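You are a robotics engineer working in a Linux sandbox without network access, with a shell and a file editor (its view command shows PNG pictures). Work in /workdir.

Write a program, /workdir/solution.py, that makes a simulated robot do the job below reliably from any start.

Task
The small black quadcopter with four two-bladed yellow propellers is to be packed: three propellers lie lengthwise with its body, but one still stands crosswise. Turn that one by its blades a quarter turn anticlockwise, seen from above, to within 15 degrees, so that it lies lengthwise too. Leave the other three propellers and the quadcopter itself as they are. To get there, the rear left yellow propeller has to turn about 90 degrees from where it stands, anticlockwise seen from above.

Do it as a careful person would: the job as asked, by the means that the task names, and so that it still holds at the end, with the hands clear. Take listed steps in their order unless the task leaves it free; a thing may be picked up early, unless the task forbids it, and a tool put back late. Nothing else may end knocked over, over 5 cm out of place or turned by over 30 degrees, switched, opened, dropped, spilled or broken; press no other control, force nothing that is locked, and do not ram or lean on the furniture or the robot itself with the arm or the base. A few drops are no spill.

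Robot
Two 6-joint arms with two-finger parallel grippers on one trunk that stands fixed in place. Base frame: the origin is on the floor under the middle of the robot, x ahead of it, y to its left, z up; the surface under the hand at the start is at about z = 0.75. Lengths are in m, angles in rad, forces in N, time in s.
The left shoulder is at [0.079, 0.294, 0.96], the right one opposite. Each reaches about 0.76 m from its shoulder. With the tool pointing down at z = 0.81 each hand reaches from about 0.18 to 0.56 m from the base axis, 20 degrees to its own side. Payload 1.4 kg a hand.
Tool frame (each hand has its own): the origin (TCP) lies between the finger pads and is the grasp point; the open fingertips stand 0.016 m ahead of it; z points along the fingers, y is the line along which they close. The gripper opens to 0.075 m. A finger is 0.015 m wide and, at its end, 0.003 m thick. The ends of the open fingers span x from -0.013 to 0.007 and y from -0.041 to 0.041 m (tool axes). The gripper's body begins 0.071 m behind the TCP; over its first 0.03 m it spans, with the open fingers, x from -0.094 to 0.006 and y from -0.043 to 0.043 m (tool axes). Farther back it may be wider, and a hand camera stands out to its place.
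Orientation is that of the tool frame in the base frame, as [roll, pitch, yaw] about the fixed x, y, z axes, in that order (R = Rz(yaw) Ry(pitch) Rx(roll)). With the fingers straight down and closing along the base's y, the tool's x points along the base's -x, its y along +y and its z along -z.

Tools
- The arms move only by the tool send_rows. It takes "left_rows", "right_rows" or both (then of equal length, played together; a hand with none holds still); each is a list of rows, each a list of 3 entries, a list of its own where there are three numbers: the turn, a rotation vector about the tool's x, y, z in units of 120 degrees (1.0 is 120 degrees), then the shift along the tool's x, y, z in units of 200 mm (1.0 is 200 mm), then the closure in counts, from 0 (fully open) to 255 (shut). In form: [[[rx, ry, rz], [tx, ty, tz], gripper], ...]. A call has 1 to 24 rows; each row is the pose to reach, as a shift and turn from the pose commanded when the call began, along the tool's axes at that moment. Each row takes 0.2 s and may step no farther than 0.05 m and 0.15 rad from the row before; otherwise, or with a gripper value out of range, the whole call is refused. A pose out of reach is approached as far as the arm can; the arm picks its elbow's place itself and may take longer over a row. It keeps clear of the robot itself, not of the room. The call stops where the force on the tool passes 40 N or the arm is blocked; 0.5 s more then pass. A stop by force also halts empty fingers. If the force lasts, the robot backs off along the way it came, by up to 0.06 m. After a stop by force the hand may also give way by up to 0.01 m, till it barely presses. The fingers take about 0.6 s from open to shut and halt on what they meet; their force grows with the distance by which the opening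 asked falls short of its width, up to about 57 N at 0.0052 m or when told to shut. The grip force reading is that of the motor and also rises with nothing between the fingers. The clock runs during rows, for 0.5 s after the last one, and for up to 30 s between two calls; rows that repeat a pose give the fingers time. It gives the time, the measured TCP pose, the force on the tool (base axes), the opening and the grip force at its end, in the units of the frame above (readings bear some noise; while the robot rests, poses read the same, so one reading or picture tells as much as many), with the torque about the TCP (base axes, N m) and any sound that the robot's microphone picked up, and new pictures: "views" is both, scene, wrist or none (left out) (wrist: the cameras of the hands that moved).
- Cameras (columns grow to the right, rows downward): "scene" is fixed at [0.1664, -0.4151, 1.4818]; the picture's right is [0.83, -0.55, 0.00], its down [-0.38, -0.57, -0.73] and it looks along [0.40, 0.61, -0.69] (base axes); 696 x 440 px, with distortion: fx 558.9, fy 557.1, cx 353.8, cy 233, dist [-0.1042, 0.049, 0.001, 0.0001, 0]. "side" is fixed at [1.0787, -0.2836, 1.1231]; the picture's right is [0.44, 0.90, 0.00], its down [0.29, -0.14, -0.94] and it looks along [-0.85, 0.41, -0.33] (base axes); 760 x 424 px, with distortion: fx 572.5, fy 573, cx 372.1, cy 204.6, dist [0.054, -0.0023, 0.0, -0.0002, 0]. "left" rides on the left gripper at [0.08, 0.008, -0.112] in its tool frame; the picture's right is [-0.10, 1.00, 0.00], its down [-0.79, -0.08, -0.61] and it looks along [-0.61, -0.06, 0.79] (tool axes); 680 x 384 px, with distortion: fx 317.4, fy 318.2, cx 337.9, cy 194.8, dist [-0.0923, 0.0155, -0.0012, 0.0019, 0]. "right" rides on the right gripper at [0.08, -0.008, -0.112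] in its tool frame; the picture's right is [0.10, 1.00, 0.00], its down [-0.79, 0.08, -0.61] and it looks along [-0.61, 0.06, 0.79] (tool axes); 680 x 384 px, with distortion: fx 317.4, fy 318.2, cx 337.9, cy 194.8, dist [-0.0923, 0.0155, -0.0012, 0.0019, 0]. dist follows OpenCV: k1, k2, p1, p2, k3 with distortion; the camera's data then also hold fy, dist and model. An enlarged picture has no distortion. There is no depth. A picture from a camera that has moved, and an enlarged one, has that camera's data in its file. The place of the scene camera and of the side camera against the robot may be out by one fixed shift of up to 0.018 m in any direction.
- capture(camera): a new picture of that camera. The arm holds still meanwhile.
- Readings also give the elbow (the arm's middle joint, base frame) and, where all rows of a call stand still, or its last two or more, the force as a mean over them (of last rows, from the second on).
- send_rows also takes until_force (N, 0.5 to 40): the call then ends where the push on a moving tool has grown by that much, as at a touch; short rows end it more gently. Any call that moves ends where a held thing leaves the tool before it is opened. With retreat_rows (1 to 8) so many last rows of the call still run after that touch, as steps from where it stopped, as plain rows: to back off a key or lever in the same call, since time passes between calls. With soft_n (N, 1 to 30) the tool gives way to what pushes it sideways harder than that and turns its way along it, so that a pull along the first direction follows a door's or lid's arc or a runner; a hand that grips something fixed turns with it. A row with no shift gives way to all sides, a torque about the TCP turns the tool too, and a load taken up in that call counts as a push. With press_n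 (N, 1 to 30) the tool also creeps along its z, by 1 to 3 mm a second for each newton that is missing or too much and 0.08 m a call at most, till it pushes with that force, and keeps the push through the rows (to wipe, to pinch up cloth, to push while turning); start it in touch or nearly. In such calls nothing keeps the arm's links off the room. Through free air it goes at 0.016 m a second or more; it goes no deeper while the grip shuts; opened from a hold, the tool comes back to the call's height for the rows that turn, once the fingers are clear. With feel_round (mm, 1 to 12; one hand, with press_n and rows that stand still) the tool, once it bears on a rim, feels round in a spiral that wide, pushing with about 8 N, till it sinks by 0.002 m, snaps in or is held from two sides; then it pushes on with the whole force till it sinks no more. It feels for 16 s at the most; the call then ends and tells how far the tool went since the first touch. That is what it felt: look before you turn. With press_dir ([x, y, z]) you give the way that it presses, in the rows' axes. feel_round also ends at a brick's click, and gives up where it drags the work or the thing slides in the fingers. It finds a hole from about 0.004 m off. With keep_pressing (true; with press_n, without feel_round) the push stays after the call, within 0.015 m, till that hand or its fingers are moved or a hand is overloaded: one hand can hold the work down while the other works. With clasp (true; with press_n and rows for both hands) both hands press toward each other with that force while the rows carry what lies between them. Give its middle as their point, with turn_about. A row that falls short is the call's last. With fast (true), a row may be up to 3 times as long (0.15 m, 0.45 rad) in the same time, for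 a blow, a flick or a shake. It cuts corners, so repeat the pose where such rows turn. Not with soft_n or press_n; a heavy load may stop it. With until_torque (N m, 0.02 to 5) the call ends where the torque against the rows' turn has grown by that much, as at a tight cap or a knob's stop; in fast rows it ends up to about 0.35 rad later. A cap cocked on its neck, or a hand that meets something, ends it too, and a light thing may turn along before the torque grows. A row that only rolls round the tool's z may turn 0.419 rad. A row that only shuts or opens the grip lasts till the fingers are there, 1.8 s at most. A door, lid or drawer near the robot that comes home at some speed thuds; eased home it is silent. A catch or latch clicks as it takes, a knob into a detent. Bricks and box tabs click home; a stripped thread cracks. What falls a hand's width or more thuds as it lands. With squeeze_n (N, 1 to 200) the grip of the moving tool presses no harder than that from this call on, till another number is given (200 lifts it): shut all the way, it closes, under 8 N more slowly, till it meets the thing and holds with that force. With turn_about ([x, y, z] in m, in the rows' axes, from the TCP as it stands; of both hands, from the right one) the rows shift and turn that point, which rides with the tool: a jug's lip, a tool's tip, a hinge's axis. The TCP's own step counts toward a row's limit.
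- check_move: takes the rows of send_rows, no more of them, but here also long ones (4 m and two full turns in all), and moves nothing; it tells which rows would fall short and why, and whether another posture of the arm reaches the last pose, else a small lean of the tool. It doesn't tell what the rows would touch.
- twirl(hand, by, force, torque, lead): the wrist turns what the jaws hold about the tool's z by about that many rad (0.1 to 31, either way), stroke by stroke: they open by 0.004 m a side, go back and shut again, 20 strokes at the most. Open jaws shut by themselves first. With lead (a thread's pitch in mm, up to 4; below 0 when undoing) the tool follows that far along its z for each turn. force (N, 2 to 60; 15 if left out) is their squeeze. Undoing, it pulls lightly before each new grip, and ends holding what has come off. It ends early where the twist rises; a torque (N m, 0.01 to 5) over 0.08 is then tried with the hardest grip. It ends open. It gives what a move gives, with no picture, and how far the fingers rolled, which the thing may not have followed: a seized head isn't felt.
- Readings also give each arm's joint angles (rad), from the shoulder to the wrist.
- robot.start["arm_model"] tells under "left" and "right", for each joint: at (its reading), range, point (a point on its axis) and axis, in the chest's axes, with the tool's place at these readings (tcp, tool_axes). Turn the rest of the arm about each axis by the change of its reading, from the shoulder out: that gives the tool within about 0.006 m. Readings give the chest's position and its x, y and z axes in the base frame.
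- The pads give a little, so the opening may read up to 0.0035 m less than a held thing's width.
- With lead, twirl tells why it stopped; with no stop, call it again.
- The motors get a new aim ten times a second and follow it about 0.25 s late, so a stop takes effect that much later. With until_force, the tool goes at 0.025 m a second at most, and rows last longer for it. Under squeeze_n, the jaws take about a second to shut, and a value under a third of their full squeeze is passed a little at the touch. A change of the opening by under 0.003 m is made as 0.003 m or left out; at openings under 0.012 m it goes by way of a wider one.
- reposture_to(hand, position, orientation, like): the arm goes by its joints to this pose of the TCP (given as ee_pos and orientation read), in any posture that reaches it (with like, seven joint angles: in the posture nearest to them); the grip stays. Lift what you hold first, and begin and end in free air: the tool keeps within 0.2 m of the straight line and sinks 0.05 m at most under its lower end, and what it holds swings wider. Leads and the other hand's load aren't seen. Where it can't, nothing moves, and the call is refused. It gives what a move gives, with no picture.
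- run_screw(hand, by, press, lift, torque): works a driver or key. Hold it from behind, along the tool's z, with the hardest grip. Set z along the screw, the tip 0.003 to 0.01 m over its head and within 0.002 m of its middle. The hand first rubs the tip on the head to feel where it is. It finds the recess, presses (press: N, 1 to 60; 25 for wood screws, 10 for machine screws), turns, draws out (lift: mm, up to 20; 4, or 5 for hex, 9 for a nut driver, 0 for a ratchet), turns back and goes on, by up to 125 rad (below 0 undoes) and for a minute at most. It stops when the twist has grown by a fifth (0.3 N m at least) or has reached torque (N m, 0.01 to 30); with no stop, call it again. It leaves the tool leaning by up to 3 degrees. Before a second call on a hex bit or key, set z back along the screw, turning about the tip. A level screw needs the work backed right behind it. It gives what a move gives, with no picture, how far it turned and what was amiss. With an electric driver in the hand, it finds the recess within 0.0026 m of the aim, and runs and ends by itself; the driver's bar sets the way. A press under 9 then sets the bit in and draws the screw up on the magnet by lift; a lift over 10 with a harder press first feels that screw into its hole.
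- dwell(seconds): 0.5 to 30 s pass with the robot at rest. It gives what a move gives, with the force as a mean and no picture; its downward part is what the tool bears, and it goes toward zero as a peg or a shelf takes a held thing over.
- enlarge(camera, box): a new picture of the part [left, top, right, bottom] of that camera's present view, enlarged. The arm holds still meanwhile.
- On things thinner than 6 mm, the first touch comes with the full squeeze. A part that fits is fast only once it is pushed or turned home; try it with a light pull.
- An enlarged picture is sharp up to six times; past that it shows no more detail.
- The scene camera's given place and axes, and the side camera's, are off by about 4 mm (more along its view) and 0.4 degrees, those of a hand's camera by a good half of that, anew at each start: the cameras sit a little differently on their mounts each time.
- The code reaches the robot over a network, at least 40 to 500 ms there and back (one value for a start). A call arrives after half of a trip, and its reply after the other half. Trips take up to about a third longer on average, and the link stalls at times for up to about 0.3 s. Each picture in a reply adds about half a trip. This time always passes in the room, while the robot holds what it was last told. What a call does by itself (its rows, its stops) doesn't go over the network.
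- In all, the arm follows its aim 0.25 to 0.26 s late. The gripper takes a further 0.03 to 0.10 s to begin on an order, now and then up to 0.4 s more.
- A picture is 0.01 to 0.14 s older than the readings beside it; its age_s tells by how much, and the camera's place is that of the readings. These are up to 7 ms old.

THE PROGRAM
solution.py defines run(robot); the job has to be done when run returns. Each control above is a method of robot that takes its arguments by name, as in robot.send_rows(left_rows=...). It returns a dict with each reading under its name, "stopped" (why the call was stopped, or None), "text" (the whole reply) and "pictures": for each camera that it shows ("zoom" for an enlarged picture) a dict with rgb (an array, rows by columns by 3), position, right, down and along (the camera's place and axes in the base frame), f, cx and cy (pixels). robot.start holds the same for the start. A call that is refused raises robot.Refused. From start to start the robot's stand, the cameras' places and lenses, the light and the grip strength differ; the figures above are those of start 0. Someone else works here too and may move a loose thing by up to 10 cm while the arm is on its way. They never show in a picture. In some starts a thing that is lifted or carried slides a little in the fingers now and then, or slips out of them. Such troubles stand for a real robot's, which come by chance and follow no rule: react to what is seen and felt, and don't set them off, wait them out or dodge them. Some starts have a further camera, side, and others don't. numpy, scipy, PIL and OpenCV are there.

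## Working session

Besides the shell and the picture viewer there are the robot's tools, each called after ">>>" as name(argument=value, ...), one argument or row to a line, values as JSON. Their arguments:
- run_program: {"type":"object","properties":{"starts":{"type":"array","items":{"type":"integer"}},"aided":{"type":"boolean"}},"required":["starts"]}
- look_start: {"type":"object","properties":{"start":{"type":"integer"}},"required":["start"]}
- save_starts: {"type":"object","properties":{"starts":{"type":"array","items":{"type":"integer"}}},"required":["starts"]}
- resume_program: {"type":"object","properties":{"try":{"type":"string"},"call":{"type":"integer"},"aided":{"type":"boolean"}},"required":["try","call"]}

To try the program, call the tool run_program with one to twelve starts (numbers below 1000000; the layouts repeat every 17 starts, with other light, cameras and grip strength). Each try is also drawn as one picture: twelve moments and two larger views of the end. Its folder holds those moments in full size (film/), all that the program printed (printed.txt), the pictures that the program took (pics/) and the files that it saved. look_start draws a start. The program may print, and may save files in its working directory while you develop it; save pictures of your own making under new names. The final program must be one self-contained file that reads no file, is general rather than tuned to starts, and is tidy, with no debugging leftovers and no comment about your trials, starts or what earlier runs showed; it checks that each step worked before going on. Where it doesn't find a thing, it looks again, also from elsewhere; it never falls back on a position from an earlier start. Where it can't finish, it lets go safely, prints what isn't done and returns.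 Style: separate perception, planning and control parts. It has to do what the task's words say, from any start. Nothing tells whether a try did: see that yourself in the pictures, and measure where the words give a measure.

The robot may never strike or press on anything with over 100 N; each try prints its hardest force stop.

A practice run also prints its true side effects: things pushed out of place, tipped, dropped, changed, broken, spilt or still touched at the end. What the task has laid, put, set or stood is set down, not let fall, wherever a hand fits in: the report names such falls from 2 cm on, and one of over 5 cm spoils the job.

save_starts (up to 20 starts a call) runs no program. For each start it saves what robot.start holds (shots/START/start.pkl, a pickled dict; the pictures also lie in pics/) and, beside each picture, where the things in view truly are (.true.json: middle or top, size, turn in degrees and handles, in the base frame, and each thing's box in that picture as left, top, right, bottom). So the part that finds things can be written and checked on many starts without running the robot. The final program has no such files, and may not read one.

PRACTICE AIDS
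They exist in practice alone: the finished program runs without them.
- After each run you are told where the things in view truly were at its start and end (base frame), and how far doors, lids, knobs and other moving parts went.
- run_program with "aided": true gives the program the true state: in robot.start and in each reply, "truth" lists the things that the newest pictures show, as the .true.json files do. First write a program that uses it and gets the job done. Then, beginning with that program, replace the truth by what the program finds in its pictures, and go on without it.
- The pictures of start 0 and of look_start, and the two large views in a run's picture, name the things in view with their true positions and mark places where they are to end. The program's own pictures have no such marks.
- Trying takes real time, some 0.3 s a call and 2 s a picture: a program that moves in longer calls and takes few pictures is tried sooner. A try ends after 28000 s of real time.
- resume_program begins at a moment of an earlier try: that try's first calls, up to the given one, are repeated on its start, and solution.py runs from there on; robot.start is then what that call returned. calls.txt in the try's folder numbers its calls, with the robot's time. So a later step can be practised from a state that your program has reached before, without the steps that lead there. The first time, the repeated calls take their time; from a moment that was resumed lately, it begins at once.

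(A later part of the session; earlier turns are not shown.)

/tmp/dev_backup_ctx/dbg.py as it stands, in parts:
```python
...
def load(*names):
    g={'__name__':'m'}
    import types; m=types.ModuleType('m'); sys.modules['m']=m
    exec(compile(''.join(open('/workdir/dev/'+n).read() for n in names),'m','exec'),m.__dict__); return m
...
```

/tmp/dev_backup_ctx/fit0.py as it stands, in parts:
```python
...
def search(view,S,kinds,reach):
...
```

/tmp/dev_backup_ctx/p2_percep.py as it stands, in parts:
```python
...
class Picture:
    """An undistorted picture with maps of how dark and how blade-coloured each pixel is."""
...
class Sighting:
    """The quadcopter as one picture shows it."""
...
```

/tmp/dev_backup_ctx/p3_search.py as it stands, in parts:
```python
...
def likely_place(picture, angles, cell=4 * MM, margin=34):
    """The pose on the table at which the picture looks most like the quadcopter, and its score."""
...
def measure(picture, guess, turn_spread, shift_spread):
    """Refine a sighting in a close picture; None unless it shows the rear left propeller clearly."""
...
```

>>> run_program(
  starts=[300016,300019,300022,300025,700009,700010,700011,700012,700013,700015,700017,700018],
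)

```text
start 300016: the program ran to its end; ended at 111 s after 47 calls; force stops 0; side effects: none; picture: runs/019_start300016/film.png
truly, at the start (base frame, m): rear left yellow propeller middle [0.694, 0.043, 0.767], turned to 0.0 degrees (shut 0.0, open 360.0); sponge middle [0.29, -0.262, 0.766]; rear right yellow propeller middle [0.587, -0.048, 0.767], turned to 31.0 degrees (shut 0.0, open 360.0); cleaning dish middle [0.184, -0.368, 0.763], turned 135.0 degrees; front right yellow propeller middle [0.664, -0.122, 0.767], turned to 357.0 degrees (shut 0.0, open 360.0); small quadcopter middle [0.668, -0.03, 0.78], turned 135.0 degrees; front right bare motor middle [0.55, -0.386, 0.771], turned to -0.0 degrees (shut 0.0, open 360.0)
truly, at the end (base frame, m): rear left yellow propeller middle [0.693, 0.043, 0.767], turned to 88.3 degrees (shut 0.0, open 360.0); sponge middle [0.29, -0.262, 0.766]; front right bare motor middle [0.55, -0.386, 0.771], turned to -0.0 degrees (shut 0.0, open 360.0); cleaning dish middle [0.184, -0.368, 0.763], turned 135.0 degrees; front left bare motor middle [0.475, -0.534, 0.771], turned to 0.0 degrees (shut 0.0, open 360.0); bare quadcopter middle [0.585, -0.497, 0.78], turned 153.0 degrees; rear right yellow propeller middle [0.587, -0.048, 0.767], turned to 31.0 degrees (shut 0.0, open 360.0); rear right bare motor middle [0.684, -0.454, 0.771], turned to -0.0 degrees (shut 0.0, open 360.0); front right yellow propeller middle [0.664, -0.122, 0.767], turned to 357.0 degrees (shut 0.0, open 360.0); second head strap link middle [0.717, -0.319, 0.762], turned to -0.0 degrees (shut -60.0, open 60.0); first head strap link middle [0.725, -0.348, 0.762], turned to -0.0 degrees (shut -60.0, open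 60.0); third head strap link middle [0.729, -0.289, 0.762], turned to -0.0 degrees (shut -60.0, open 60.0); pliers middle [0.101, -0.496, 0.758], turned -145.0 degrees; spiral cable wrap middle [0.747, -0.325, 0.756], turned 67.0 degrees; rear left bare motor middle [0.608, -0.602, 0.771], turned to 0.0 degrees (shut 0.0, open 360.0); fourth head strap link middle [0.762, -0.286, 0.762], turned to -0.0 degrees (shut -60.0, open 60.0)
truly, parts that move: rear left yellow propeller turns from 0 (shut) to 360 (open) degrees: 0 at the start, 0 to 88.3 on the way, 88.3 at the end; rear right yellow propeller turns from 0 (shut) to 360 (open) degrees: 31 at the start, 31 to 31 on the way, 31 at the end; front right yellow propeller turns from 0 (shut) to 360 (open) degrees: 357 at the start, 357 to 357 on the way, 357 at the end; front right bare motor turns from 0 (shut) to 360 (open) degrees: -0 at the start, -0 to -0 on the way, -0 at the end; front left bare motor turns from 0 (shut) to 360 (open) degrees: 0 at the start, 0 to 0 on the way, 0 at the end; rear right bare motor turns from 0 (shut) to 360 (open) degrees: -0 at the start, -0 to -0 on the way, -0 at the end; second head strap link turns from -60 (shut) to 60 (open) degrees: -0 at the start, -0 to -0 on the way, -0 at the end; first head strap link turns from -60 (shut) to 60 (open) degrees: -0 at the start, -0 to -0 on the way, -0 at the end
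The rear left propeller lies lengthwise; it has turned by 89 degrees.

start 300019: the program ran to its end; ended at 103 s after 41 calls; force stops 0; side effects: none; picture: runs/019_start300019/film.png
truly, at the start (base frame, m): rear left yellow propeller middle [0.694, 0.043, 0.767], turned to 0.0 degrees (shut 0.0, open 360.0); sponge middle [0.29, -0.262, 0.766]; rear right yellow propeller middle [0.587, -0.048, 0.767], turned to 31.0 degrees (shut 0.0, open 360.0); cleaning dish middle [0.184, -0.368, 0.763], turned 135.0 degrees; front right yellow propeller middle [0.664, -0.122, 0.767], turned to 357.0 degrees (shut 0.0, open 360.0); front right bare motor middle [0.55, -0.386, 0.771], turned to -0.0 degrees (shut 0.0, open 360.0); small quadcopter middle [0.668, -0.03, 0.78], turned 135.0 degrees
truly, at the end (base frame, m): rear left yellow propeller middle [0.693, 0.043, 0.767], turned to 89.9 degrees (shut 0.0, open 360.0); sponge middle [0.29, -0.262, 0.766]; front right bare motor middle [0.55, -0.386, 0.771], turned to -0.0 degrees (shut 0.0, open 360.0); cleaning dish middle [0.184, -0.368, 0.763], turned 135.0 degrees; front left bare motor middle [0.475, -0.534, 0.771], turned to 0.0 degrees (shut 0.0, open 360.0); bare quadcopter middle [0.585, -0.497, 0.78], turned 153.0 degrees; rear right yellow propeller middle [0.587, -0.049, 0.767], turned to 31.0 degrees (shut 0.0, open 360.0); front right yellow propeller middle [0.664, -0.122, 0.767], turned to 357.0 degrees (shut 0.0, open 360.0); second head strap link middle [0.717, -0.319, 0.762], turned to -0.0 degrees (shut -60.0, open 60.0); pliers middle [0.101, -0.496, 0.758], turned -145.0 degrees; first head strap link middle [0.725, -0.348, 0.762], turned to -0.0 degrees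 (shut -60.0, open 60.0); third head strap link middle [0.729, -0.289, 0.762], turned to -0.0 degrees (shut -60.0, open 60.0); spiral cable wrap middle [0.747, -0.325, 0.756], turned 67.0 degrees; rear left bare motor middle [0.608, -0.602, 0.771], turned to 0.0 degrees (shut 0.0, open 360.0); toothbrush middle [0.035, -0.431, 0.758], turned -130.0 degrees; fourth head strap link middle [0.762, -0.286, 0.762], turned to -0.0 degrees (shut -60.0, open 60.0)
truly, parts that move: rear left yellow propeller turns from 0 (shut) to 360 (open) degrees: 0 at the start, 0 to 89.9 on the way, 89.9 at the end; rear right yellow propeller turns from 0 (shut) to 360 (open) degrees: 31 at the start, 31 to 31 on the way, 31 at the end; front right yellow propeller turns from 0 (shut) to 360 (open) degrees: 357 at the start, 357 to 357 on the way, 357 at the end; front right bare motor turns from 0 (shut) to 360 (open) degrees: -0 at the start, -0 to -0 on the way, -0 at the end; front left bare motor turns from 0 (shut) to 360 (open) degrees: 0 at the start, 0 to 0 on the way, 0 at the end; rear right bare motor turns from 0 (shut) to 360 (open) degrees: -0 at the start, -0 to -0 on the way, -0 at the end; second head strap link turns from -60 (shut) to 60 (open) degrees: -0 at the start, -0 to -0 on the way, -0 at the end; first head strap link turns from -60 (shut) to 60 (open) degrees: -0 at the start, -0 to -0 on the way, -0 at the end
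The rear left propeller lies lengthwise; it has turned by 90 degrees.

start 300022: the program ran to its end; ended at 107 s after 45 calls; force stops 0; side effects: none; picture: runs/019_start300022/film.png
truly, at the start (base frame, m): rear left yellow propeller middle [0.694, 0.043, 0.767], turned to 0.0 degrees (shut 0.0, open 360.0); sponge middle [0.29, -0.262, 0.766]; rear right yellow propeller middle [0.587, -0.048, 0.767], turned to 31.0 degrees (shut 0.0, open 360.0); cleaning dish middle [0.184, -0.368, 0.763], turned 135.0 degrees; front right yellow propeller middle [0.664, -0.122, 0.767], turned to 357.0 degrees (shut 0.0, open 360.0); front right bare motor middle [0.55, -0.386, 0.771], turned to -0.0 degrees (shut 0.0, open 360.0); small quadcopter middle [0.668, -0.03, 0.78], turned 135.0 degrees
truly, at the end (base frame, m): rear left yellow propeller middle [0.693, 0.043, 0.767], turned to 92.6 degrees (shut 0.0, open 360.0); sponge middle [0.29, -0.262, 0.766]; front right bare motor middle [0.55, -0.386, 0.771], turned to -0.0 degrees (shut 0.0, open 360.0); cleaning dish middle [0.184, -0.368, 0.763], turned 135.0 degrees; front left bare motor middle [0.475, -0.534, 0.771], turned to 0.0 degrees (shut 0.0, open 360.0); bare quadcopter middle [0.585, -0.497, 0.78], turned 153.0 degrees; rear right yellow propeller middle [0.587, -0.049, 0.767], turned to 31.0 degrees (shut 0.0, open 360.0); pliers middle [0.101, -0.496, 0.758], turned -145.0 degrees; front right yellow propeller middle [0.664, -0.122, 0.767], turned to 357.0 degrees (shut 0.0, open 360.0); second head strap link middle [0.717, -0.319, 0.762], turned to -0.0 degrees (shut -60.0, open 60.0); first head strap link middle [0.725, -0.348, 0.762], turned to -0.0 degrees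 (shut -60.0, open 60.0); third head strap link middle [0.729, -0.289, 0.762], turned to -0.0 degrees (shut -60.0, open 60.0); toothbrush middle [0.035, -0.431, 0.758], turned -130.0 degrees; spiral cable wrap middle [0.747, -0.325, 0.756], turned 67.0 degrees; rear left bare motor middle [0.608, -0.602, 0.771], turned to 0.0 degrees (shut 0.0, open 360.0); fourth head strap link middle [0.762, -0.286, 0.762], turned to -0.0 degrees (shut -60.0, open 60.0)
truly, parts that move: rear left yellow propeller turns from 0 (shut) to 360 (open) degrees: 0 at the start, 0 to 92.6 on the way, 92.6 at the end; rear right yellow propeller turns from 0 (shut) to 360 (open) degrees: 31 at the start, 31 to 31 on the way, 31 at the end; front right yellow propeller turns from 0 (shut) to 360 (open) degrees: 357 at the start, 357 to 357 on the way, 357 at the end; front right bare motor turns from 0 (shut) to 360 (open) degrees: -0 at the start, -0 to -0 on the way, -0 at the end; front left bare motor turns from 0 (shut) to 360 (open) degrees: 0 at the start, 0 to 0 on the way, 0 at the end; rear right bare motor turns from 0 (shut) to 360 (open) degrees: -0 at the start, -0 to -0 on the way, -0 at the end; second head strap link turns from -60 (shut) to 60 (open) degrees: -0 at the start, -0 to -0 on the way, -0 at the end; first head strap link turns from -60 (shut) to 60 (open) degrees: -0 at the start, -0 to -0 on the way, -0 at the end
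The rear left propeller lies lengthwise; it has turned by 93 degrees.

start 300025: the program ran to its end; ended at 113 s after 42 calls; force stops 0; side effects: none; picture: runs/019_start300025/film.png
truly, at the start (base frame, m): rear left yellow propeller middle [0.694, 0.043, 0.767], turned to 0.0 degrees (shut 0.0, open 360.0); sponge middle [0.29, -0.262, 0.766]; rear right yellow propeller middle [0.587, -0.048, 0.767], turned to 31.0 degrees (shut 0.0, open 360.0); cleaning dish middle [0.184, -0.368, 0.763], turned 135.0 degrees; front right yellow propeller middle [0.664, -0.122, 0.767], turned to 357.0 degrees (shut 0.0, open 360.0); front right bare motor middle [0.55, -0.386, 0.771], turned to -0.0 degrees (shut 0.0, open 360.0); small quadcopter middle [0.668, -0.03, 0.78], turned 135.0 degrees
truly, at the end (base frame, m): rear left yellow propeller middle [0.693, 0.043, 0.767], turned to 88.2 degrees (shut 0.0, open 360.0); sponge middle [0.29, -0.262, 0.766]; front right bare motor middle [0.55, -0.386, 0.771], turned to -0.0 degrees (shut 0.0, open 360.0); cleaning dish middle [0.184, -0.368, 0.763], turned 135.0 degrees; front left bare motor middle [0.475, -0.534, 0.771], turned to 0.0 degrees (shut 0.0, open 360.0); bare quadcopter middle [0.585, -0.497, 0.78], turned 153.0 degrees; pliers middle [0.101, -0.496, 0.758], turned -145.0 degrees; rear right yellow propeller middle [0.587, -0.048, 0.767], turned to 31.0 degrees (shut 0.0, open 360.0); front right yellow propeller middle [0.664, -0.122, 0.767], turned to 357.0 degrees (shut 0.0, open 360.0); rear right bare motor middle [0.684, -0.454, 0.771], turned to -0.0 degrees (shut 0.0, open 360.0); second head strap link middle [0.717, -0.319, 0.762], turned to -0.0 degrees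 (shut -60.0, open 60.0); first head strap link middle [0.725, -0.348, 0.762], turned to -0.0 degrees (shut -60.0, open 60.0); third head strap link middle [0.729, -0.289, 0.762], turned to -0.0 degrees (shut -60.0, open 60.0); rear left bare motor middle [0.608, -0.602, 0.771], turned to 0.0 degrees (shut 0.0, open 360.0); spiral cable wrap middle [0.747, -0.325, 0.756], turned 67.0 degrees; fourth head strap link middle [0.762, -0.286, 0.762], turned to -0.0 degrees (shut -60.0, open 60.0)
truly, parts that move: rear left yellow propeller turns from 0 (shut) to 360 (open) degrees: 0 at the start, 0 to 88.2 on the way, 88.2 at the end; rear right yellow propeller turns from 0 (shut) to 360 (open) degrees: 31 at the start, 31 to 31 on the way, 31 at the end; front right yellow propeller turns from 0 (shut) to 360 (open) degrees: 357 at the start, 357 to 357 on the way, 357 at the end; front right bare motor turns from 0 (shut) to 360 (open) degrees: -0 at the start, -0 to -0 on the way, -0 at the end; front left bare motor turns from 0 (shut) to 360 (open) degrees: 0 at the start, 0 to 0 on the way, 0 at the end; rear right bare motor turns from 0 (shut) to 360 (open) degrees: -0 at the start, -0 to -0 on the way, -0 at the end; second head strap link turns from -60 (shut) to 60 (open) degrees: -0 at the start, -0 to -0 on the way, -0 at the end; first head strap link turns from -60 (shut) to 60 (open) degrees: -0 at the start, -0 to -0 on the way, -0 at the end
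The rear left propeller lies lengthwise; it has turned by 88 degrees.

start 700009: the program ran to its end; ended at 113 s after 47 calls; force stops 0; side effects: none; picture: runs/019_start700009/film.png
truly, at the start (base frame, m): rear left yellow propeller middle [0.694, 0.043, 0.767], turned to 0.0 degrees (shut 0.0, open 360.0); sponge middle [0.29, -0.262, 0.766]; cleaning dish middle [0.184, -0.368, 0.763], turned 135.0 degrees; rear right yellow propeller middle [0.587, -0.048, 0.767], turned to 31.0 degrees (shut 0.0, open 360.0)
truly, at the end (base frame, m): rear left yellow propeller middle [0.693, 0.043, 0.767], turned to 89.2 degrees (shut 0.0, open 360.0); sponge middle [0.29, -0.262, 0.766]; cleaning dish middle [0.184, -0.368, 0.763], turned 135.0 degrees; front right bare motor middle [0.55, -0.386, 0.771], turned to -0.0 degrees (shut 0.0, open 360.0); front left bare motor middle [0.475, -0.534, 0.771], turned to 0.0 degrees (shut 0.0, open 360.0); pliers middle [0.101, -0.496, 0.758], turned -145.0 degrees; bare quadcopter middle [0.585, -0.497, 0.78], turned 153.0 degrees; rear right yellow propeller middle [0.587, -0.048, 0.767], turned to 31.0 degrees (shut 0.0, open 360.0); front right yellow propeller middle [0.664, -0.122, 0.767], turned to 357.0 degrees (shut 0.0, open 360.0); rear right bare motor middle [0.684, -0.454, 0.771], turned to -0.0 degrees (shut 0.0, open 360.0)
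truly, parts that move: rear left yellow propeller turns from 0 (shut) to 360 (open) degrees: 0 at the start, 0 to 89.2 on the way, 89.2 at the end; rear right yellow propeller turns from 0 (shut) to 360 (open) degrees: 31 at the start, 31 to 31 on the way, 31 at the end; front right bare motor turns from 0 (shut) to 360 (open) degrees: -0 at the start, -0 to -0 on the way, -0 at the end; front left bare motor turns from 0 (shut) to 360 (open) degrees: 0 at the start, 0 to 0 on the way, 0 at the end; front right yellow propeller turns from 0 (shut) to 360 (open) degrees: 357 at the start, 357 to 357 on the way, 357 at the end; rear right bare motor turns from 0 (shut) to 360 (open) degrees: -0 at the start, -0 to -0 on the way, -0 at the end; front left yellow propeller turns from 0 (shut) to 360 (open) degrees: 335 at the start, 335 to 335 on the way, 335 at the end; third head strap link turns from -60 (shut) to 60 (open) degrees: -0 at the start, -0 to -0 on the way, -0 at the end
The rear left propeller lies lengthwise; it has turned by 90 degrees.

start 700010: the program ran to its end; ended at 90 s after 44 calls; force stops 0; side effects: none; picture: runs/019_start700010/film.png
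truly, at the start (base frame, m): rear left yellow propeller middle [0.623, 0.043, 0.767], turned to 0.0 degrees (shut 0.0, open 360.0); sponge middle [0.219, -0.262, 0.766]; rear right yellow propeller middle [0.516, -0.048, 0.767], turned to 31.0 degrees (shut 0.0, open 360.0); front right yellow propeller middle [0.593, -0.122, 0.767], turned to 357.0 degrees (shut 0.0, open 360.0); cleaning dish middle [0.113, -0.368, 0.763], turned 135.0 degrees; small quadcopter middle [0.597, -0.03, 0.78], turned 135.0 degrees; front right bare motor middle [0.479, -0.386, 0.771], turned to -0.0 degrees (shut 0.0, open 360.0)
truly, at the end (base frame, m): rear left yellow propeller middle [0.622, 0.043, 0.767], turned to 91.7 degrees (shut 0.0, open 360.0); front right bare motor middle [0.479, -0.386, 0.771], turned to -0.0 degrees (shut 0.0, open 360.0); sponge middle [0.219, -0.262, 0.766]; front left bare motor middle [0.404, -0.534, 0.771], turned to 0.0 degrees (shut 0.0, open 360.0); bare quadcopter middle [0.515, -0.497, 0.78], turned 153.0 degrees; cleaning dish middle [0.113, -0.368, 0.763], turned 135.0 degrees; second head strap link middle [0.646, -0.319, 0.762], turned to -0.0 degrees (shut -60.0, open 60.0); front right yellow propeller middle [0.593, -0.122, 0.767], turned to 357.0 degrees (shut 0.0, open 360.0); rear right bare motor middle [0.613, -0.454, 0.771], turned to -0.0 degrees (shut 0.0, open 360.0); rear right yellow propeller middle [0.516, -0.048, 0.767], turned to 31.0 degrees (shut 0.0, open 360.0); third head strap link middle [0.658, -0.289, 0.762], turned to -0.0 degrees (shut -60.0, open 60.0); first head strap link middle [0.654, -0.348, 0.762], turned to -0.0 degrees (shut -60.0, open 60.0); spiral cable wrap middle [0.677, -0.325, 0.756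], turned 67.0 degrees; fourth head strap link middle [0.691, -0.286, 0.762], turned to -0.0 degrees (shut -60.0, open 60.0); small quadcopter middle [0.597, -0.03, 0.78], turned 135.0 degrees; fifth head strap link middle [0.721, -0.306, 0.762], turned to -0.0 degrees (shut -60.0, open 60.0)
truly, parts that move: rear left yellow propeller turns from 0 (shut) to 360 (open) degrees: 0 at the start, 0 to 91.7 on the way, 91.7 at the end; rear right yellow propeller turns from 0 (shut) to 360 (open) degrees: 31 at the start, 31 to 31 on the way, 31 at the end; front right yellow propeller turns from 0 (shut) to 360 (open) degrees: 357 at the start, 357 to 357 on the way, 357 at the end; front right bare motor turns from 0 (shut) to 360 (open) degrees: -0 at the start, -0 to -0 on the way, -0 at the end; front left bare motor turns from 0 (shut) to 360 (open) degrees: 0 at the start, 0 to 0 on the way, 0 at the end; second head strap link turns from -60 (shut) to 60 (open) degrees: -0 at the start, -0 to -0 on the way, -0 at the end; rear right bare motor turns from 0 (shut) to 360 (open) degrees: -0 at the start, -0 to -0 on the way, -0 at the end; third head strap link turns from -60 (shut) to 60 (open) degrees: -0 at the start, -0 to -0 on the way, -0 at the end
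The rear left propeller lies lengthwise; it has turned by 92 degrees.

start 700011: the program ran to its end; ended at 94 s after 44 calls; force stops 0; side effects: none; picture: runs/019_start700011/film.png
truly, at the start (base frame, m): rear left yellow propeller middle [0.659, 0.007, 0.767], turned to 0.0 degrees (shut 0.0, open 360.0); sponge middle [0.255, -0.297, 0.766]; rear right yellow propeller middle [0.552, -0.084, 0.767], turned to 31.0 degrees (shut 0.0, open 360.0); front right yellow propeller middle [0.629, -0.157, 0.767], turned to 357.0 degrees (shut 0.0, open 360.0); front right bare motor middle [0.515, -0.421, 0.771], turned to -0.0 degrees (shut 0.0, open 360.0); cleaning dish middle [0.148, -0.403, 0.763], turned 135.0 degrees; small quadcopter middle [0.632, -0.065, 0.78], turned 135.0 degrees; third head strap link middle [0.693, -0.325, 0.762], turned to -0.0 degrees (shut -60.0, open 60.0); second head strap link middle [0.682, -0.354, 0.762], turned to -0.0 degrees (shut -60.0, open 60.0); front left bare motor middle [0.439, -0.57, 0.771], turned to 0.0 degrees (shut 0.0, open 360.0); first head strap link middle [0.689, -0.384, 0.762], turned to -0.0 degrees (shut -60.0, open 60.0); bare quadcopter middle [0.55, -0.533, 0.78], turned 153.0 degrees; front left yellow propeller middle [0.736, -0.07, 0.767], turned to 335.0 degrees (shut 0.0, open 360.0); fourth head strap link middle [0.727, -0.321, 0.762], turned to -0.0 degrees (shut -60.0, open 60.0)
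truly, at the end (base frame, m): rear left yellow propeller middle [0.658, 0.008, 0.767], turned to 87.0 degrees (shut 0.0, open 360.0); sponge middle [0.255, -0.297, 0.766]; front right bare motor middle [0.515, -0.421, 0.771], turned to -0.0 degrees (shut 0.0, open 360.0); cleaning dish middle [0.148, -0.403, 0.763], turned 135.0 degrees; front left bare motor middle [0.439, -0.57, 0.771], turned to 0.0 degrees (shut 0.0, open 360.0); rear right yellow propeller middle [0.552, -0.084, 0.767], turned to 31.0 degrees (shut 0.0, open 360.0); bare quadcopter middle [0.55, -0.533, 0.78], turned 153.0 degrees; front right yellow propeller middle [0.629, -0.157, 0.767], turned to 357.0 degrees (shut 0.0, open 360.0); second head strap link middle [0.682, -0.354, 0.762], turned to -0.0 degrees (shut -60.0, open 60.0); third head strap link middle [0.693, -0.325, 0.762], turned to -0.0 degrees (shut -60.0, open 60.0); first head strap link middle [0.689, -0.384, 0.762], turned to -0.0 degrees (shut -60.0, open 60.0); rear right bare motor middle [0.648, -0.489, 0.771], turned to -0.0 degrees (shut 0.0, open 360.0); spiral cable wrap middle [0.712, -0.361, 0.756], turned 67.0 degrees; small quadcopter middle [0.632, -0.065, 0.78], turned 135.0 degrees; fourth head strap link middle [0.727, -0.321, 0.762], turned to -0.0 degrees (shut -60.0, open 60.0); pliers middle [0.066, -0.532, 0.758], turned -145.0 degrees
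truly, parts that move: rear left yellow propeller turns from 0 (shut) to 360 (open) degrees: 0 at the start, 0 to 87 on the way, 87 at the end; rear right yellow propeller turns from 0 (shut) to 360 (open) degrees: 31 at the start, 31 to 31 on the way, 31 at the end; front right yellow propeller turns from 0 (shut) to 360 (open) degrees: 357 at the start, 357 to 357 on the way, 357 at the end; front right bare motor turns from 0 (shut) to 360 (open) degrees: -0 at the start, -0 to -0 on the way, -0 at the end; third head strap link turns from -60 (shut) to 60 (open) degrees: -0 at the start, -0 to -0 on the way, -0 at the end; second head strap link turns from -60 (shut) to 60 (open) degrees: -0 at the start, -0 to -0 on the way, -0 at the end; front left bare motor turns from 0 (shut) to 360 (open) degrees: 0 at the start, 0 to 0 on the way, 0 at the end; first head strap link turns from -60 (shut) to 60 (open) degrees: -0 at the start, -0 to -0 on the way, -0 at the end
The rear left propeller lies lengthwise; it has turned by 87 degrees.

start 700012: the program ran to its end; ended at 123 s after 46 calls; force stops 0; side effects: none; picture: runs/019_start700012/film.png
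truly, at the start (base frame, m): rear left yellow propeller middle [0.694, 0.043, 0.767], turned to 0.0 degrees (shut 0.0, open 360.0); sponge middle [0.29, -0.262, 0.766]; cleaning dish middle [0.184, -0.368, 0.763], turned 135.0 degrees; rear right yellow propeller middle [0.587, -0.048, 0.767], turned to 31.0 degrees (shut 0.0, open 360.0); front right bare motor middle [0.55, -0.386, 0.771], turned to -0.0 degrees (shut 0.0, open 360.0); front right yellow propeller middle [0.664, -0.122, 0.767], turned to 357.0 degrees (shut 0.0, open 360.0); small quadcopter middle [0.668, -0.03, 0.78], turned 135.0 degrees; toothbrush middle [0.035, -0.431, 0.758], turned -130.0 degrees
truly, at the end (base frame, m): rear left yellow propeller middle [0.693, 0.043, 0.767], turned to 87.1 degrees (shut 0.0, open 360.0); sponge middle [0.29, -0.262, 0.766]; front right bare motor middle [0.55, -0.386, 0.771], turned to -0.0 degrees (shut 0.0, open 360.0); cleaning dish middle [0.184, -0.368, 0.763], turned 135.0 degrees; front left bare motor middle [0.475, -0.534, 0.771], turned to 0.0 degrees (shut 0.0, open 360.0); bare quadcopter middle [0.585, -0.497, 0.78], turned 153.0 degrees; pliers middle [0.101, -0.496, 0.758], turned -145.0 degrees; rear right yellow propeller middle [0.587, -0.048, 0.767], turned to 31.0 degrees (shut 0.0, open 360.0); front right yellow propeller middle [0.664, -0.122, 0.767], turned to 357.0 degrees (shut 0.0, open 360.0); rear right bare motor middle [0.684, -0.454, 0.771], turned to -0.0 degrees (shut 0.0, open 360.0); second head strap link middle [0.717, -0.319, 0.762], turned to -0.0 degrees (shut -60.0, open 60.0); first head strap link middle [0.725, -0.348, 0.762], turned to -0.0 degrees (shut -60.0, open 60.0); third head strap link middle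 [0.729, -0.289, 0.762], turned to -0.0 degrees (shut -60.0, open 60.0); rear left bare motor middle [0.608, -0.602, 0.771], turned to 0.0 degrees (shut 0.0, open 360.0); spiral cable wrap middle [0.747, -0.325, 0.756], turned 67.0 degrees; fourth head strap link middle [0.762, -0.286, 0.762], turned to -0.0 degrees (shut -60.0, open 60.0)
truly, parts that move: rear left yellow propeller turns from 0 (shut) to 360 (open) degrees: 0 at the start, 0 to 87.1 on the way, 87.1 at the end; rear right yellow propeller turns from 0 (shut) to 360 (open) degrees: 31 at the start, 31 to 31 on the way, 31 at the end; front right bare motor turns from 0 (shut) to 360 (open) degrees: -0 at the start, -0 to -0 on the way, -0 at the end; front right yellow propeller turns from 0 (shut) to 360 (open) degrees: 357 at the start, 357 to 357 on the way, 357 at the end; front left bare motor turns from 0 (shut) to 360 (open) degrees: 0 at the start, 0 to 0 on the way, 0 at the end; rear right bare motor turns from 0 (shut) to 360 (open) degrees: -0 at the start, -0 to -0 on the way, -0 at the end; second head strap link turns from -60 (shut) to 60 (open) degrees: -0 at the start, -0 to -0 on the way, -0 at the end; first head strap link turns from -60 (shut) to 60 (open) degrees: -0 at the start, -0 to -0 on the way, -0 at the end
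The rear left propeller lies lengthwise; it has turned by 87 degrees.

start 700013: the program ran to its end; ended at 105 s after 44 calls; force stops 0; side effects: none; picture: runs/019_start700013/film.png
truly, at the start (base frame, m): rear left yellow propeller middle [0.623, 0.043, 0.767], turned to 0.0 degrees (shut 0.0, open 360.0); sponge middle [0.219, -0.262, 0.766]; rear right yellow propeller middle [0.516, -0.048, 0.767], turned to 31.0 degrees (shut 0.0, open 360.0); cleaning dish middle [0.113, -0.368, 0.763], turned 135.0 degrees; front right yellow propeller middle [0.593, -0.122, 0.767], turned to 357.0 degrees (shut 0.0, open 360.0); small quadcopter middle [0.597, -0.03, 0.78], turned 135.0 degrees; front right bare motor middle [0.479, -0.386, 0.771], turned to -0.0 degrees (shut 0.0, open 360.0)
truly, at the end (base frame, m): rear left yellow propeller middle [0.622, 0.043, 0.767], turned to 88.6 degrees (shut 0.0, open 360.0); sponge middle [0.219, -0.262, 0.766]; front right bare motor middle [0.479, -0.386, 0.771], turned to -0.0 degrees (shut 0.0, open 360.0); front left bare motor middle [0.404, -0.534, 0.771], turned to 0.0 degrees (shut 0.0, open 360.0); bare quadcopter middle [0.515, -0.497, 0.78], turned 153.0 degrees; cleaning dish middle [0.113, -0.368, 0.763], turned 135.0 degrees; second head strap link middle [0.646, -0.319, 0.762], turned to -0.0 degrees (shut -60.0, open 60.0); rear right bare motor middle [0.613, -0.454, 0.771], turned to -0.0 degrees (shut 0.0, open 360.0); front right yellow propeller middle [0.593, -0.122, 0.767], turned to 357.0 degrees (shut 0.0, open 360.0); rear right yellow propeller middle [0.516, -0.048, 0.767], turned to 31.0 degrees (shut 0.0, open 360.0); first head strap link middle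 [0.654, -0.348, 0.762], turned to -0.0 degrees (shut -60.0, open 60.0); third head strap link middle [0.658, -0.289, 0.762], turned to -0.0 degrees (shut -60.0, open 60.0); spiral cable wrap middle [0.677, -0.325, 0.756], turned 67.0 degrees; fourth head strap link middle [0.691, -0.286, 0.762], turned to -0.0 degrees (shut -60.0, open 60.0); rear left bare motor middle [0.538, -0.602, 0.771], turned to 0.0 degrees (shut 0.0, open 360.0); small quadcopter middle [0.597, -0.03, 0.78], turned 135.0 degrees
truly, parts that move: rear left yellow propeller turns from 0 (shut) to 360 (open) degrees: 0 at the start, 0 to 88.6 on the way, 88.6 at the end; rear right yellow propeller turns from 0 (shut) to 360 (open) degrees: 31 at the start, 31 to 31 on the way, 31 at the end; front right yellow propeller turns from 0 (shut) to 360 (open) degrees: 357 at the start, 357 to 357 on the way, 357 at the end; front right bare motor turns from 0 (shut) to 360 (open) degrees: -0 at the start, -0 to -0 on the way, -0 at the end; front left bare motor turns from 0 (shut) to 360 (open) degrees: 0 at the start, 0 to 0 on the way, 0 at the end; second head strap link turns from -60 (shut) to 60 (open) degrees: -0 at the start, -0 to -0 on the way, -0 at the end; rear right bare motor turns from 0 (shut) to 360 (open) degrees: -0 at the start, -0 to -0 on the way, -0 at the end; first head strap link turns from -60 (shut) to 60 (open) degrees: -0 at the start, -0 to -0 on the way, -0 at the end
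The rear left propeller lies lengthwise; it has turned by 89 degrees.

start 700015: the program ran to its end; ended at 157 s after 62 calls; force stops 0; side effects: none; picture: runs/019_start700015/film.png
truly, at the start (base frame, m): rear left yellow propeller middle [0.694, 0.043, 0.767], turned to 0.0 degrees (shut 0.0, open 360.0); sponge middle [0.29, -0.262, 0.766]; cleaning dish middle [0.184, -0.368, 0.763], turned 135.0 degrees; rear right yellow propeller middle [0.587, -0.048, 0.767], turned to 31.0 degrees (shut 0.0, open 360.0); front right bare motor middle [0.55, -0.386, 0.771], turned to -0.0 degrees (shut 0.0, open 360.0); front right yellow propeller middle [0.664, -0.122, 0.767], turned to 357.0 degrees (shut 0.0, open 360.0); small quadcopter middle [0.668, -0.03, 0.78], turned 135.0 degrees
truly, at the end (base frame, m): rear left yellow propeller middle [0.693, 0.043, 0.767], turned to 85.9 degrees (shut 0.0, open 360.0); sponge middle [0.29, -0.262, 0.766]; cleaning dish middle [0.184, -0.368, 0.763], turned 135.0 degrees; front right bare motor middle [0.55, -0.386, 0.771], turned to -0.0 degrees (shut 0.0, open 360.0); front left bare motor middle [0.475, -0.534, 0.771], turned to 0.0 degrees (shut 0.0, open 360.0); bare quadcopter middle [0.585, -0.497, 0.78], turned 153.0 degrees; pliers middle [0.101, -0.496, 0.758], turned -145.0 degrees; rear right yellow propeller middle [0.587, -0.048, 0.767], turned to 31.0 degrees (shut 0.0, open 360.0); toothbrush middle [0.035, -0.431, 0.758], turned -130.0 degrees; front right yellow propeller middle [0.664, -0.122, 0.767], turned to 357.0 degrees (shut 0.0, open 360.0); rear right bare motor middle [0.684, -0.454, 0.771], turned to -0.0 degrees (shut 0.0, open 360.0); second head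 strap link middle [0.717, -0.319, 0.762], turned to -0.0 degrees (shut -60.0, open 60.0); first head strap link middle [0.725, -0.348, 0.762], turned to -0.0 degrees (shut -60.0, open 60.0); third head strap link middle [0.729, -0.289, 0.762], turned to -0.0 degrees (shut -60.0, open 60.0); rear left bare motor middle [0.608, -0.602, 0.771], turned to 0.0 degrees (shut 0.0, open 360.0)
truly, parts that move: rear left yellow propeller turns from 0 (shut) to 360 (open) degrees: 0 at the start, -0.4 to 95.7 on the way, 85.9 at the end; rear right yellow propeller turns from 0 (shut) to 360 (open) degrees: 31 at the start, 31 to 31 on the way, 31 at the end; front right bare motor turns from 0 (shut) to 360 (open) degrees: -0 at the start, -0 to -0 on the way, -0 at the end; front right yellow propeller turns from 0 (shut) to 360 (open) degrees: 357 at the start, 357 to 357 on the way, 357 at the end; front left bare motor turns from 0 (shut) to 360 (open) degrees: 0 at the start, 0 to 0 on the way, 0 at the end; rear right bare motor turns from 0 (shut) to 360 (open) degrees: -0 at the start, -0 to -0 on the way, -0 at the end; second head strap link turns from -60 (shut) to 60 (open) degrees: -0 at the start, -0 to -0 on the way, -0 at the end; first head strap link turns from -60 (shut) to 60 (open) degrees: -0 at the start, -0 to -0 on the way, -0 at the end
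The rear left propeller lies lengthwise; it has turned by 86 degrees.

start 700017: the program ran to its end; ended at 101 s after 43 calls; force stops 0; side effects: none; picture: runs/019_start700017/film.png
truly, at the start (base frame, m): rear left yellow propeller middle [0.659, 0.007, 0.767], turned to 0.0 degrees (shut 0.0, open 360.0); sponge middle [0.255, -0.297, 0.766]; rear right yellow propeller middle [0.552, -0.084, 0.767], turned to 31.0 degrees (shut 0.0, open 360.0); cleaning dish middle [0.148, -0.403, 0.763], turned 135.0 degrees; front right yellow propeller middle [0.629, -0.157, 0.767], turned to 357.0 degrees (shut 0.0, open 360.0); small quadcopter middle [0.632, -0.065, 0.78], turned 135.0 degrees; front right bare motor middle [0.515, -0.421, 0.771], turned to -0.0 degrees (shut 0.0, open 360.0)
truly, at the end (base frame, m): rear left yellow propeller middle [0.658, 0.007, 0.767], turned to 88.6 degrees (shut 0.0, open 360.0); sponge middle [0.255, -0.297, 0.766]; front right bare motor middle [0.515, -0.421, 0.771], turned to -0.0 degrees (shut 0.0, open 360.0); cleaning dish middle [0.148, -0.403, 0.763], turned 135.0 degrees; front left bare motor middle [0.439, -0.57, 0.771], turned to 0.0 degrees (shut 0.0, open 360.0); rear right yellow propeller middle [0.552, -0.084, 0.767], turned to 31.0 degrees (shut 0.0, open 360.0); bare quadcopter middle [0.55, -0.533, 0.78], turned 153.0 degrees; front right yellow propeller middle [0.629, -0.157, 0.767], turned to 357.0 degrees (shut 0.0, open 360.0); second head strap link middle [0.682, -0.354, 0.762], turned to -0.0 degrees (shut -60.0, open 60.0); third head strap link middle [0.693, -0.325, 0.762], turned to -0.0 degrees (shut -60.0, open 60.0); rear right bare motor middle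 [0.648, -0.489, 0.771], turned to -0.0 degrees (shut 0.0, open 360.0); first head strap link middle [0.689, -0.384, 0.762], turned to -0.0 degrees (shut -60.0, open 60.0); small quadcopter middle [0.632, -0.065, 0.78], turned 135.0 degrees; spiral cable wrap middle [0.712, -0.361, 0.756], turned 67.0 degrees; pliers middle [0.066, -0.532, 0.758], turned -145.0 degrees; fourth head strap link middle [0.727, -0.321, 0.762], turned to -0.0 degrees (shut -60.0, open 60.0)
truly, parts that move: rear left yellow propeller turns from 0 (shut) to 360 (open) degrees: 0 at the start, 0 to 88.6 on the way, 88.6 at the end; rear right yellow propeller turns from 0 (shut) to 360 (open) degrees: 31 at the start, 31 to 31 on the way, 31 at the end; front right yellow propeller turns from 0 (shut) to 360 (open) degrees: 357 at the start, 357 to 357 on the way, 357 at the end; front right bare motor turns from 0 (shut) to 360 (open) degrees: -0 at the start, -0 to -0 on the way, -0 at the end; front left bare motor turns from 0 (shut) to 360 (open) degrees: 0 at the start, 0 to 0 on the way, 0 at the end; second head strap link turns from -60 (shut) to 60 (open) degrees: -0 at the start, -0 to -0 on the way, -0 at the end; third head strap link turns from -60 (shut) to 60 (open) degrees: -0 at the start, -0 to -0 on the way, -0 at the end; rear right bare motor turns from 0 (shut) to 360 (open) degrees: -0 at the start, -0 to -0 on the way, -0 at the end
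The rear left propeller lies lengthwise; it has turned by 89 degrees.

start 700018: the program ran to its end; ended at 108 s after 47 calls; force stops 0; side effects: none; picture: runs/019_start700018/film.png
truly, at the start (base frame, m): rear left yellow propeller middle [0.694, 0.043, 0.767], turned to 0.0 degrees (shut 0.0, open 360.0); sponge middle [0.29, -0.262, 0.766]; cleaning dish middle [0.184, -0.368, 0.763], turned 135.0 degrees; rear right yellow propeller middle [0.587, -0.048, 0.767], turned to 31.0 degrees (shut 0.0, open 360.0)
truly, at the end (base frame, m): rear left yellow propeller middle [0.693, 0.043, 0.767], turned to 93.6 degrees (shut 0.0, open 360.0); sponge middle [0.29, -0.262, 0.766]; cleaning dish middle [0.184, -0.368, 0.763], turned 135.0 degrees; front right bare motor middle [0.55, -0.386, 0.771], turned to -0.0 degrees (shut 0.0, open 360.0); front left bare motor middle [0.475, -0.534, 0.771], turned to 0.0 degrees (shut 0.0, open 360.0); pliers middle [0.101, -0.496, 0.758], turned -145.0 degrees; bare quadcopter middle [0.585, -0.497, 0.78], turned 153.0 degrees; toothbrush middle [0.035, -0.431, 0.758], turned -130.0 degrees; rear right yellow propeller middle [0.587, -0.048, 0.767], turned to 31.0 degrees (shut 0.0, open 360.0); front right yellow propeller middle [0.664, -0.122, 0.767], turned to 357.0 degrees (shut 0.0, open 360.0); rear right bare motor middle [0.684, -0.454, 0.771], turned to -0.0 degrees (shut 0.0, open 360.0); second head strap link middle [0.717, -0.319, 0.762], turned to -0.0 degrees (shut -60.0, open 60.0)
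truly, parts that move: rear left yellow propeller turns from 0 (shut) to 360 (open) degrees: 0 at the start, 0 to 93.6 on the way, 93.6 at the end; rear right yellow propeller turns from 0 (shut) to 360 (open) degrees: 31 at the start, 31 to 31 on the way, 31 at the end; front right bare motor turns from 0 (shut) to 360 (open) degrees: -0 at the start, -0 to -0 on the way, -0 at the end; front left bare motor turns from 0 (shut) to 360 (open) degrees: 0 at the start, 0 to 0 on the way, 0 at the end; front right yellow propeller turns from 0 (shut) to 360 (open) degrees: 357 at the start, 357 to 357 on the way, 357 at the end; rear right bare motor turns from 0 (shut) to 360 (open) degrees: -0 at the start, -0 to -0 on the way, -0 at the end; second head strap link turns from -60 (shut) to 60 (open) degrees: -0 at the start, -0 to -0 on the way, -0 at the end; front left yellow propeller turns from 0 (shut) to 360 (open) degrees: 335 at the start, 335 to 335 on the way, 335 at the end
The rear left propeller lies lengthwise; it has turned by 94 degrees.
```

```bash
cd /workdir; ls runs/018_start52026/pics | head -8; ls runs/018_start52026/pics | tail -4; cmp solution.py /tmp/solution_017.py && echo same
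```

```text
000_left.json
000_left.png
000_right.json
000_right.png
000_scene.json
000_scene.png
000_side.json
000_side.png
048_left.json
048_left.png
053_left.json
053_left.png
same
```

```bash
cd /workdir; cat runs/019_start700015/printed.txt; cat runs/01[789]_*/printed.txt | grep -v "^The rear left propeller lies" | sort | uniq -c; cat > /tmp/fl.py <<'E'
import glob,json,sys,cv2,numpy as np
sys.path.insert(0,'/workdir'); import solution as m
tiles=[]
for d in sorted(glob.glob('/workdir/runs/01[789]_*')):
    fs=sorted(glob.glob(d+'/pics/*_left.png'))[1:]
    res=[]
    for f in (fs[0],fs[-1]):
        j=json.load(open(f[:-4]+'.json')); j['rgb']=cv2.imread(f)[...,::-1].copy()
        p=m.Picture(j); r=m.search([p],np.radians([90 if f==fs[0] else 180,0,0,0])); s=r and m.measure(p,r,4*m.DEG,20*m.MM)
        res.append(s)
    if all(res): print(d.split('start')[1],np.degrees(res[1].angles-res[0].angles).round().astype(int),end=' | ')
    else: print(d.split('start')[1],'no fit',end=' | ')
    if '019_' in d: tiles.append(cv2.resize(cv2.imread(fs[-1]),(425,240)))
cv2.imwrite('/tmp/ends.png',np.vstack([np.hstack(tiles[i:i+3]) for i in range(0,12,3)]))
E
python /tmp/fl.py; rm -rf __pycache__
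```

```text
The rear left propeller lies lengthwise; it has turned by 86 degrees.
1000 [88  1 -1  0] | 1001 [89  0  0  0] | 1002 [89  0  0  1] | 1003 no fit | 1004 [90  0  0  0] | 1005 [91  0  0  0] | 1006 [89  1 -1  0] | 1007 [89  0  0  0] | 1008 [90  0  0  0] | 1009 [91  0  0  0] | 1010 [90  0  0  0] | 1011 [89  0  0  0] | 52012 [93  0  0  1] | 52013 [92  0  0  0] | 52014 [89  0  0  0] | 52015 [92  0  0  0] | 52016 [90  0  0  0] | 52017 [91  0 -1  0] | 52018 [89  0  0  0] | 52019 [91  0 -1  0] | 52020 no fit | 52023 no fit | 52026 [95 -1  1  0] | 52029 [91  0 -1  0] | 300016 no fit | 300019 [90  0  0  1] | 300022 [93  0 -1  1] | 300025 [89 -1  0  0] | 700009 no fit | 700010 [92  0  0  0] | 700011 [87  0  0  0] | 700012 [87  1  1  0] | 700013 [89  0  0  0] | 700015 [86 -1  1  0] | 700017 no fit | 700018 no fit | 
```

View /tmp/ends.png

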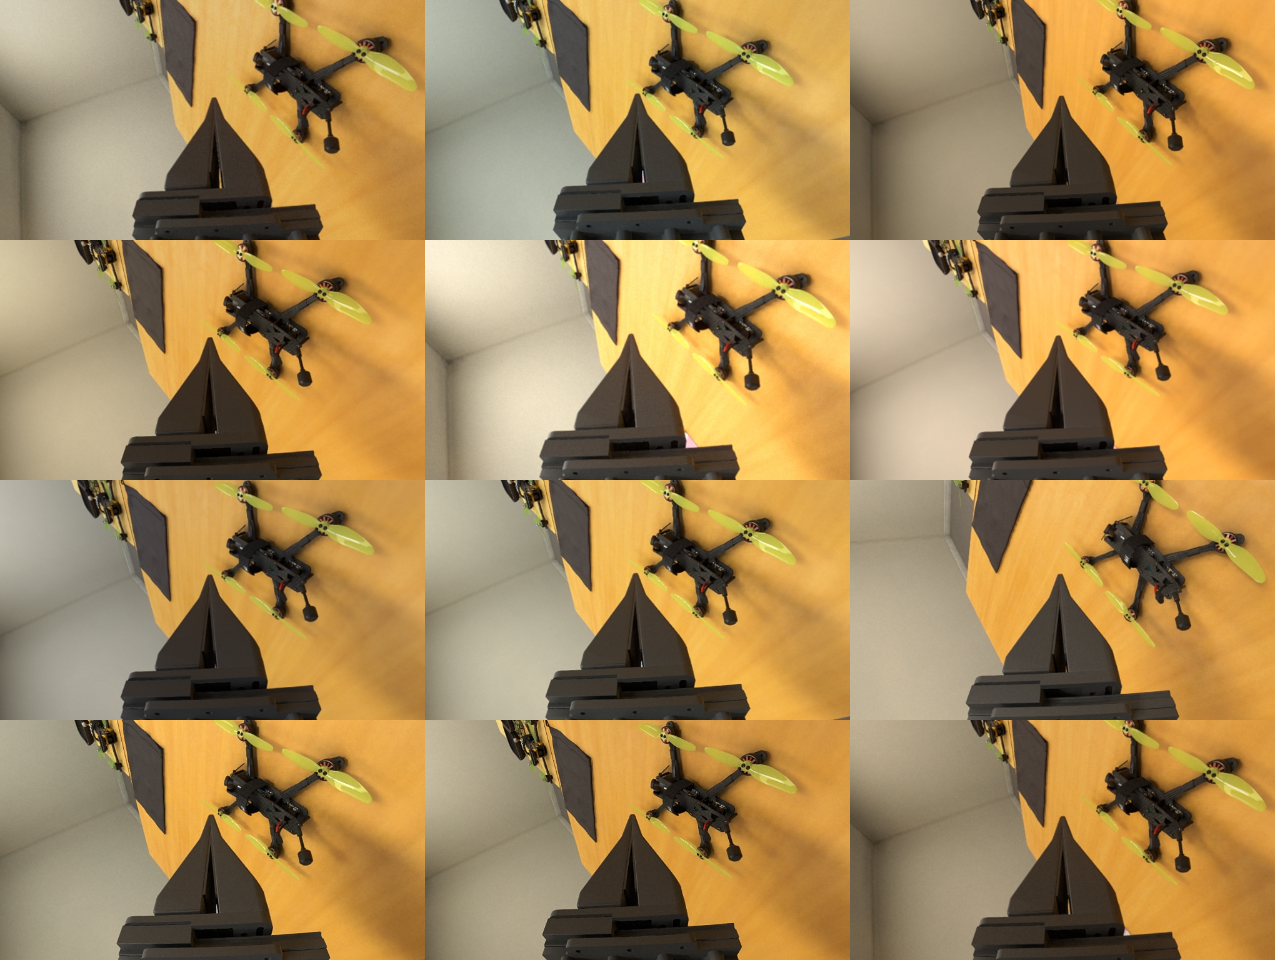

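```bash
cd /workdir; cat > /tmp/fl2.py <<'E'
import glob,json,sys,cv2,numpy as np
sys.dont_write_bytecode=True
sys.path.insert(0,'/workdir'); import solution as m
for n in (1003,52020,52023,300016,700009,700017,700018):
    d=glob.glob(f'/workdir/runs/01[789]_start{n}')[0]
    fs=sorted(glob.glob(d+'/pics/*_left.png'))[1:]
    out=[]
    for f in (fs[0],fs[-1]):
        j=json.load(open(f[:-4]+'.json')); j['rgb']=cv2.imread(f)[...,::-1].copy()
        p=m.Picture(j); A=np.radians([90 if f==fs[0] else 180,0,0,0]); pl,sc=m.likely_place(p,A); s=m.measure(p,m.Sighting(pl,A),4*m.DEG,20*m.MM)
        out.append('%.2f %s'%(sc,None if s is None else np.degrees(s.angles).round().astype(int)))
    print(n,out,'captures:',[l.split()[-1] for l in open(d+'/calls.txt') if 'capture' in l and 'left' not in l][:4])
E
python /tmp/fl2.py; head -12 runs/019_start700018/calls.txt | cut -c1-100
```

```text
1003 ['1.01 None', '1.33 [179  -2  -1   2]'] captures: ['capture', 'capture', 'capture', 'capture']
52020 ['1.04 None', '1.30 [183  -2   0   2]'] captures: ['capture', 'capture', 'capture', 'capture']
52023 ['1.26 None', '1.20 [181   0  -2   2]'] captures: ['capture', 'capture', 'capture', 'capture']
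300016 ['0.98 None', '1.23 [181  -1  -1   2]'] captures: ['capture', 'capture', 'capture', 'capture']
700009 ['1.03 None', '1.08 [182  -1  -1   2]'] captures: ['capture', 'capture', 'capture', 'capture']
700017 ['1.24 None', '1.44 [181  -2  -1   2]'] captures: ['capture', 'capture', 'capture', 'capture']
700018 ['1.15 None', '1.20 [186  -1  -1   2]'] captures: ['capture', 'capture', 'capture', 'capture']
1 10.8 s send_rows
2 16.9 s send_rows
3 17.1 s capture
4 22.9 s send_rows
5 23.0 s capture
6 38.0 s send_rows
7 38.1 s capture
8 40.7 s send_rows
9 40.8 s capture
10 43.0 s send_rows
11 43.1 s capture
12 45.2 s send_rows
```

```bash
cd /workdir; python - <<'E'
import glob,cv2,numpy as np
rows=[]
for n in (1003,52023,700017,700018):
    d=glob.glob(f'/workdir/runs/01[789]_start{n}')[0]
    fs=sorted(glob.glob(d+'/pics/*_left.png'))[1:4]
    rows.append(np.hstack([cv2.resize(cv2.imread(f),(425,240)) for f in fs]))
cv2.imwrite('/tmp/first.png',np.vstack(rows))
E
```

```text
(no output)
```

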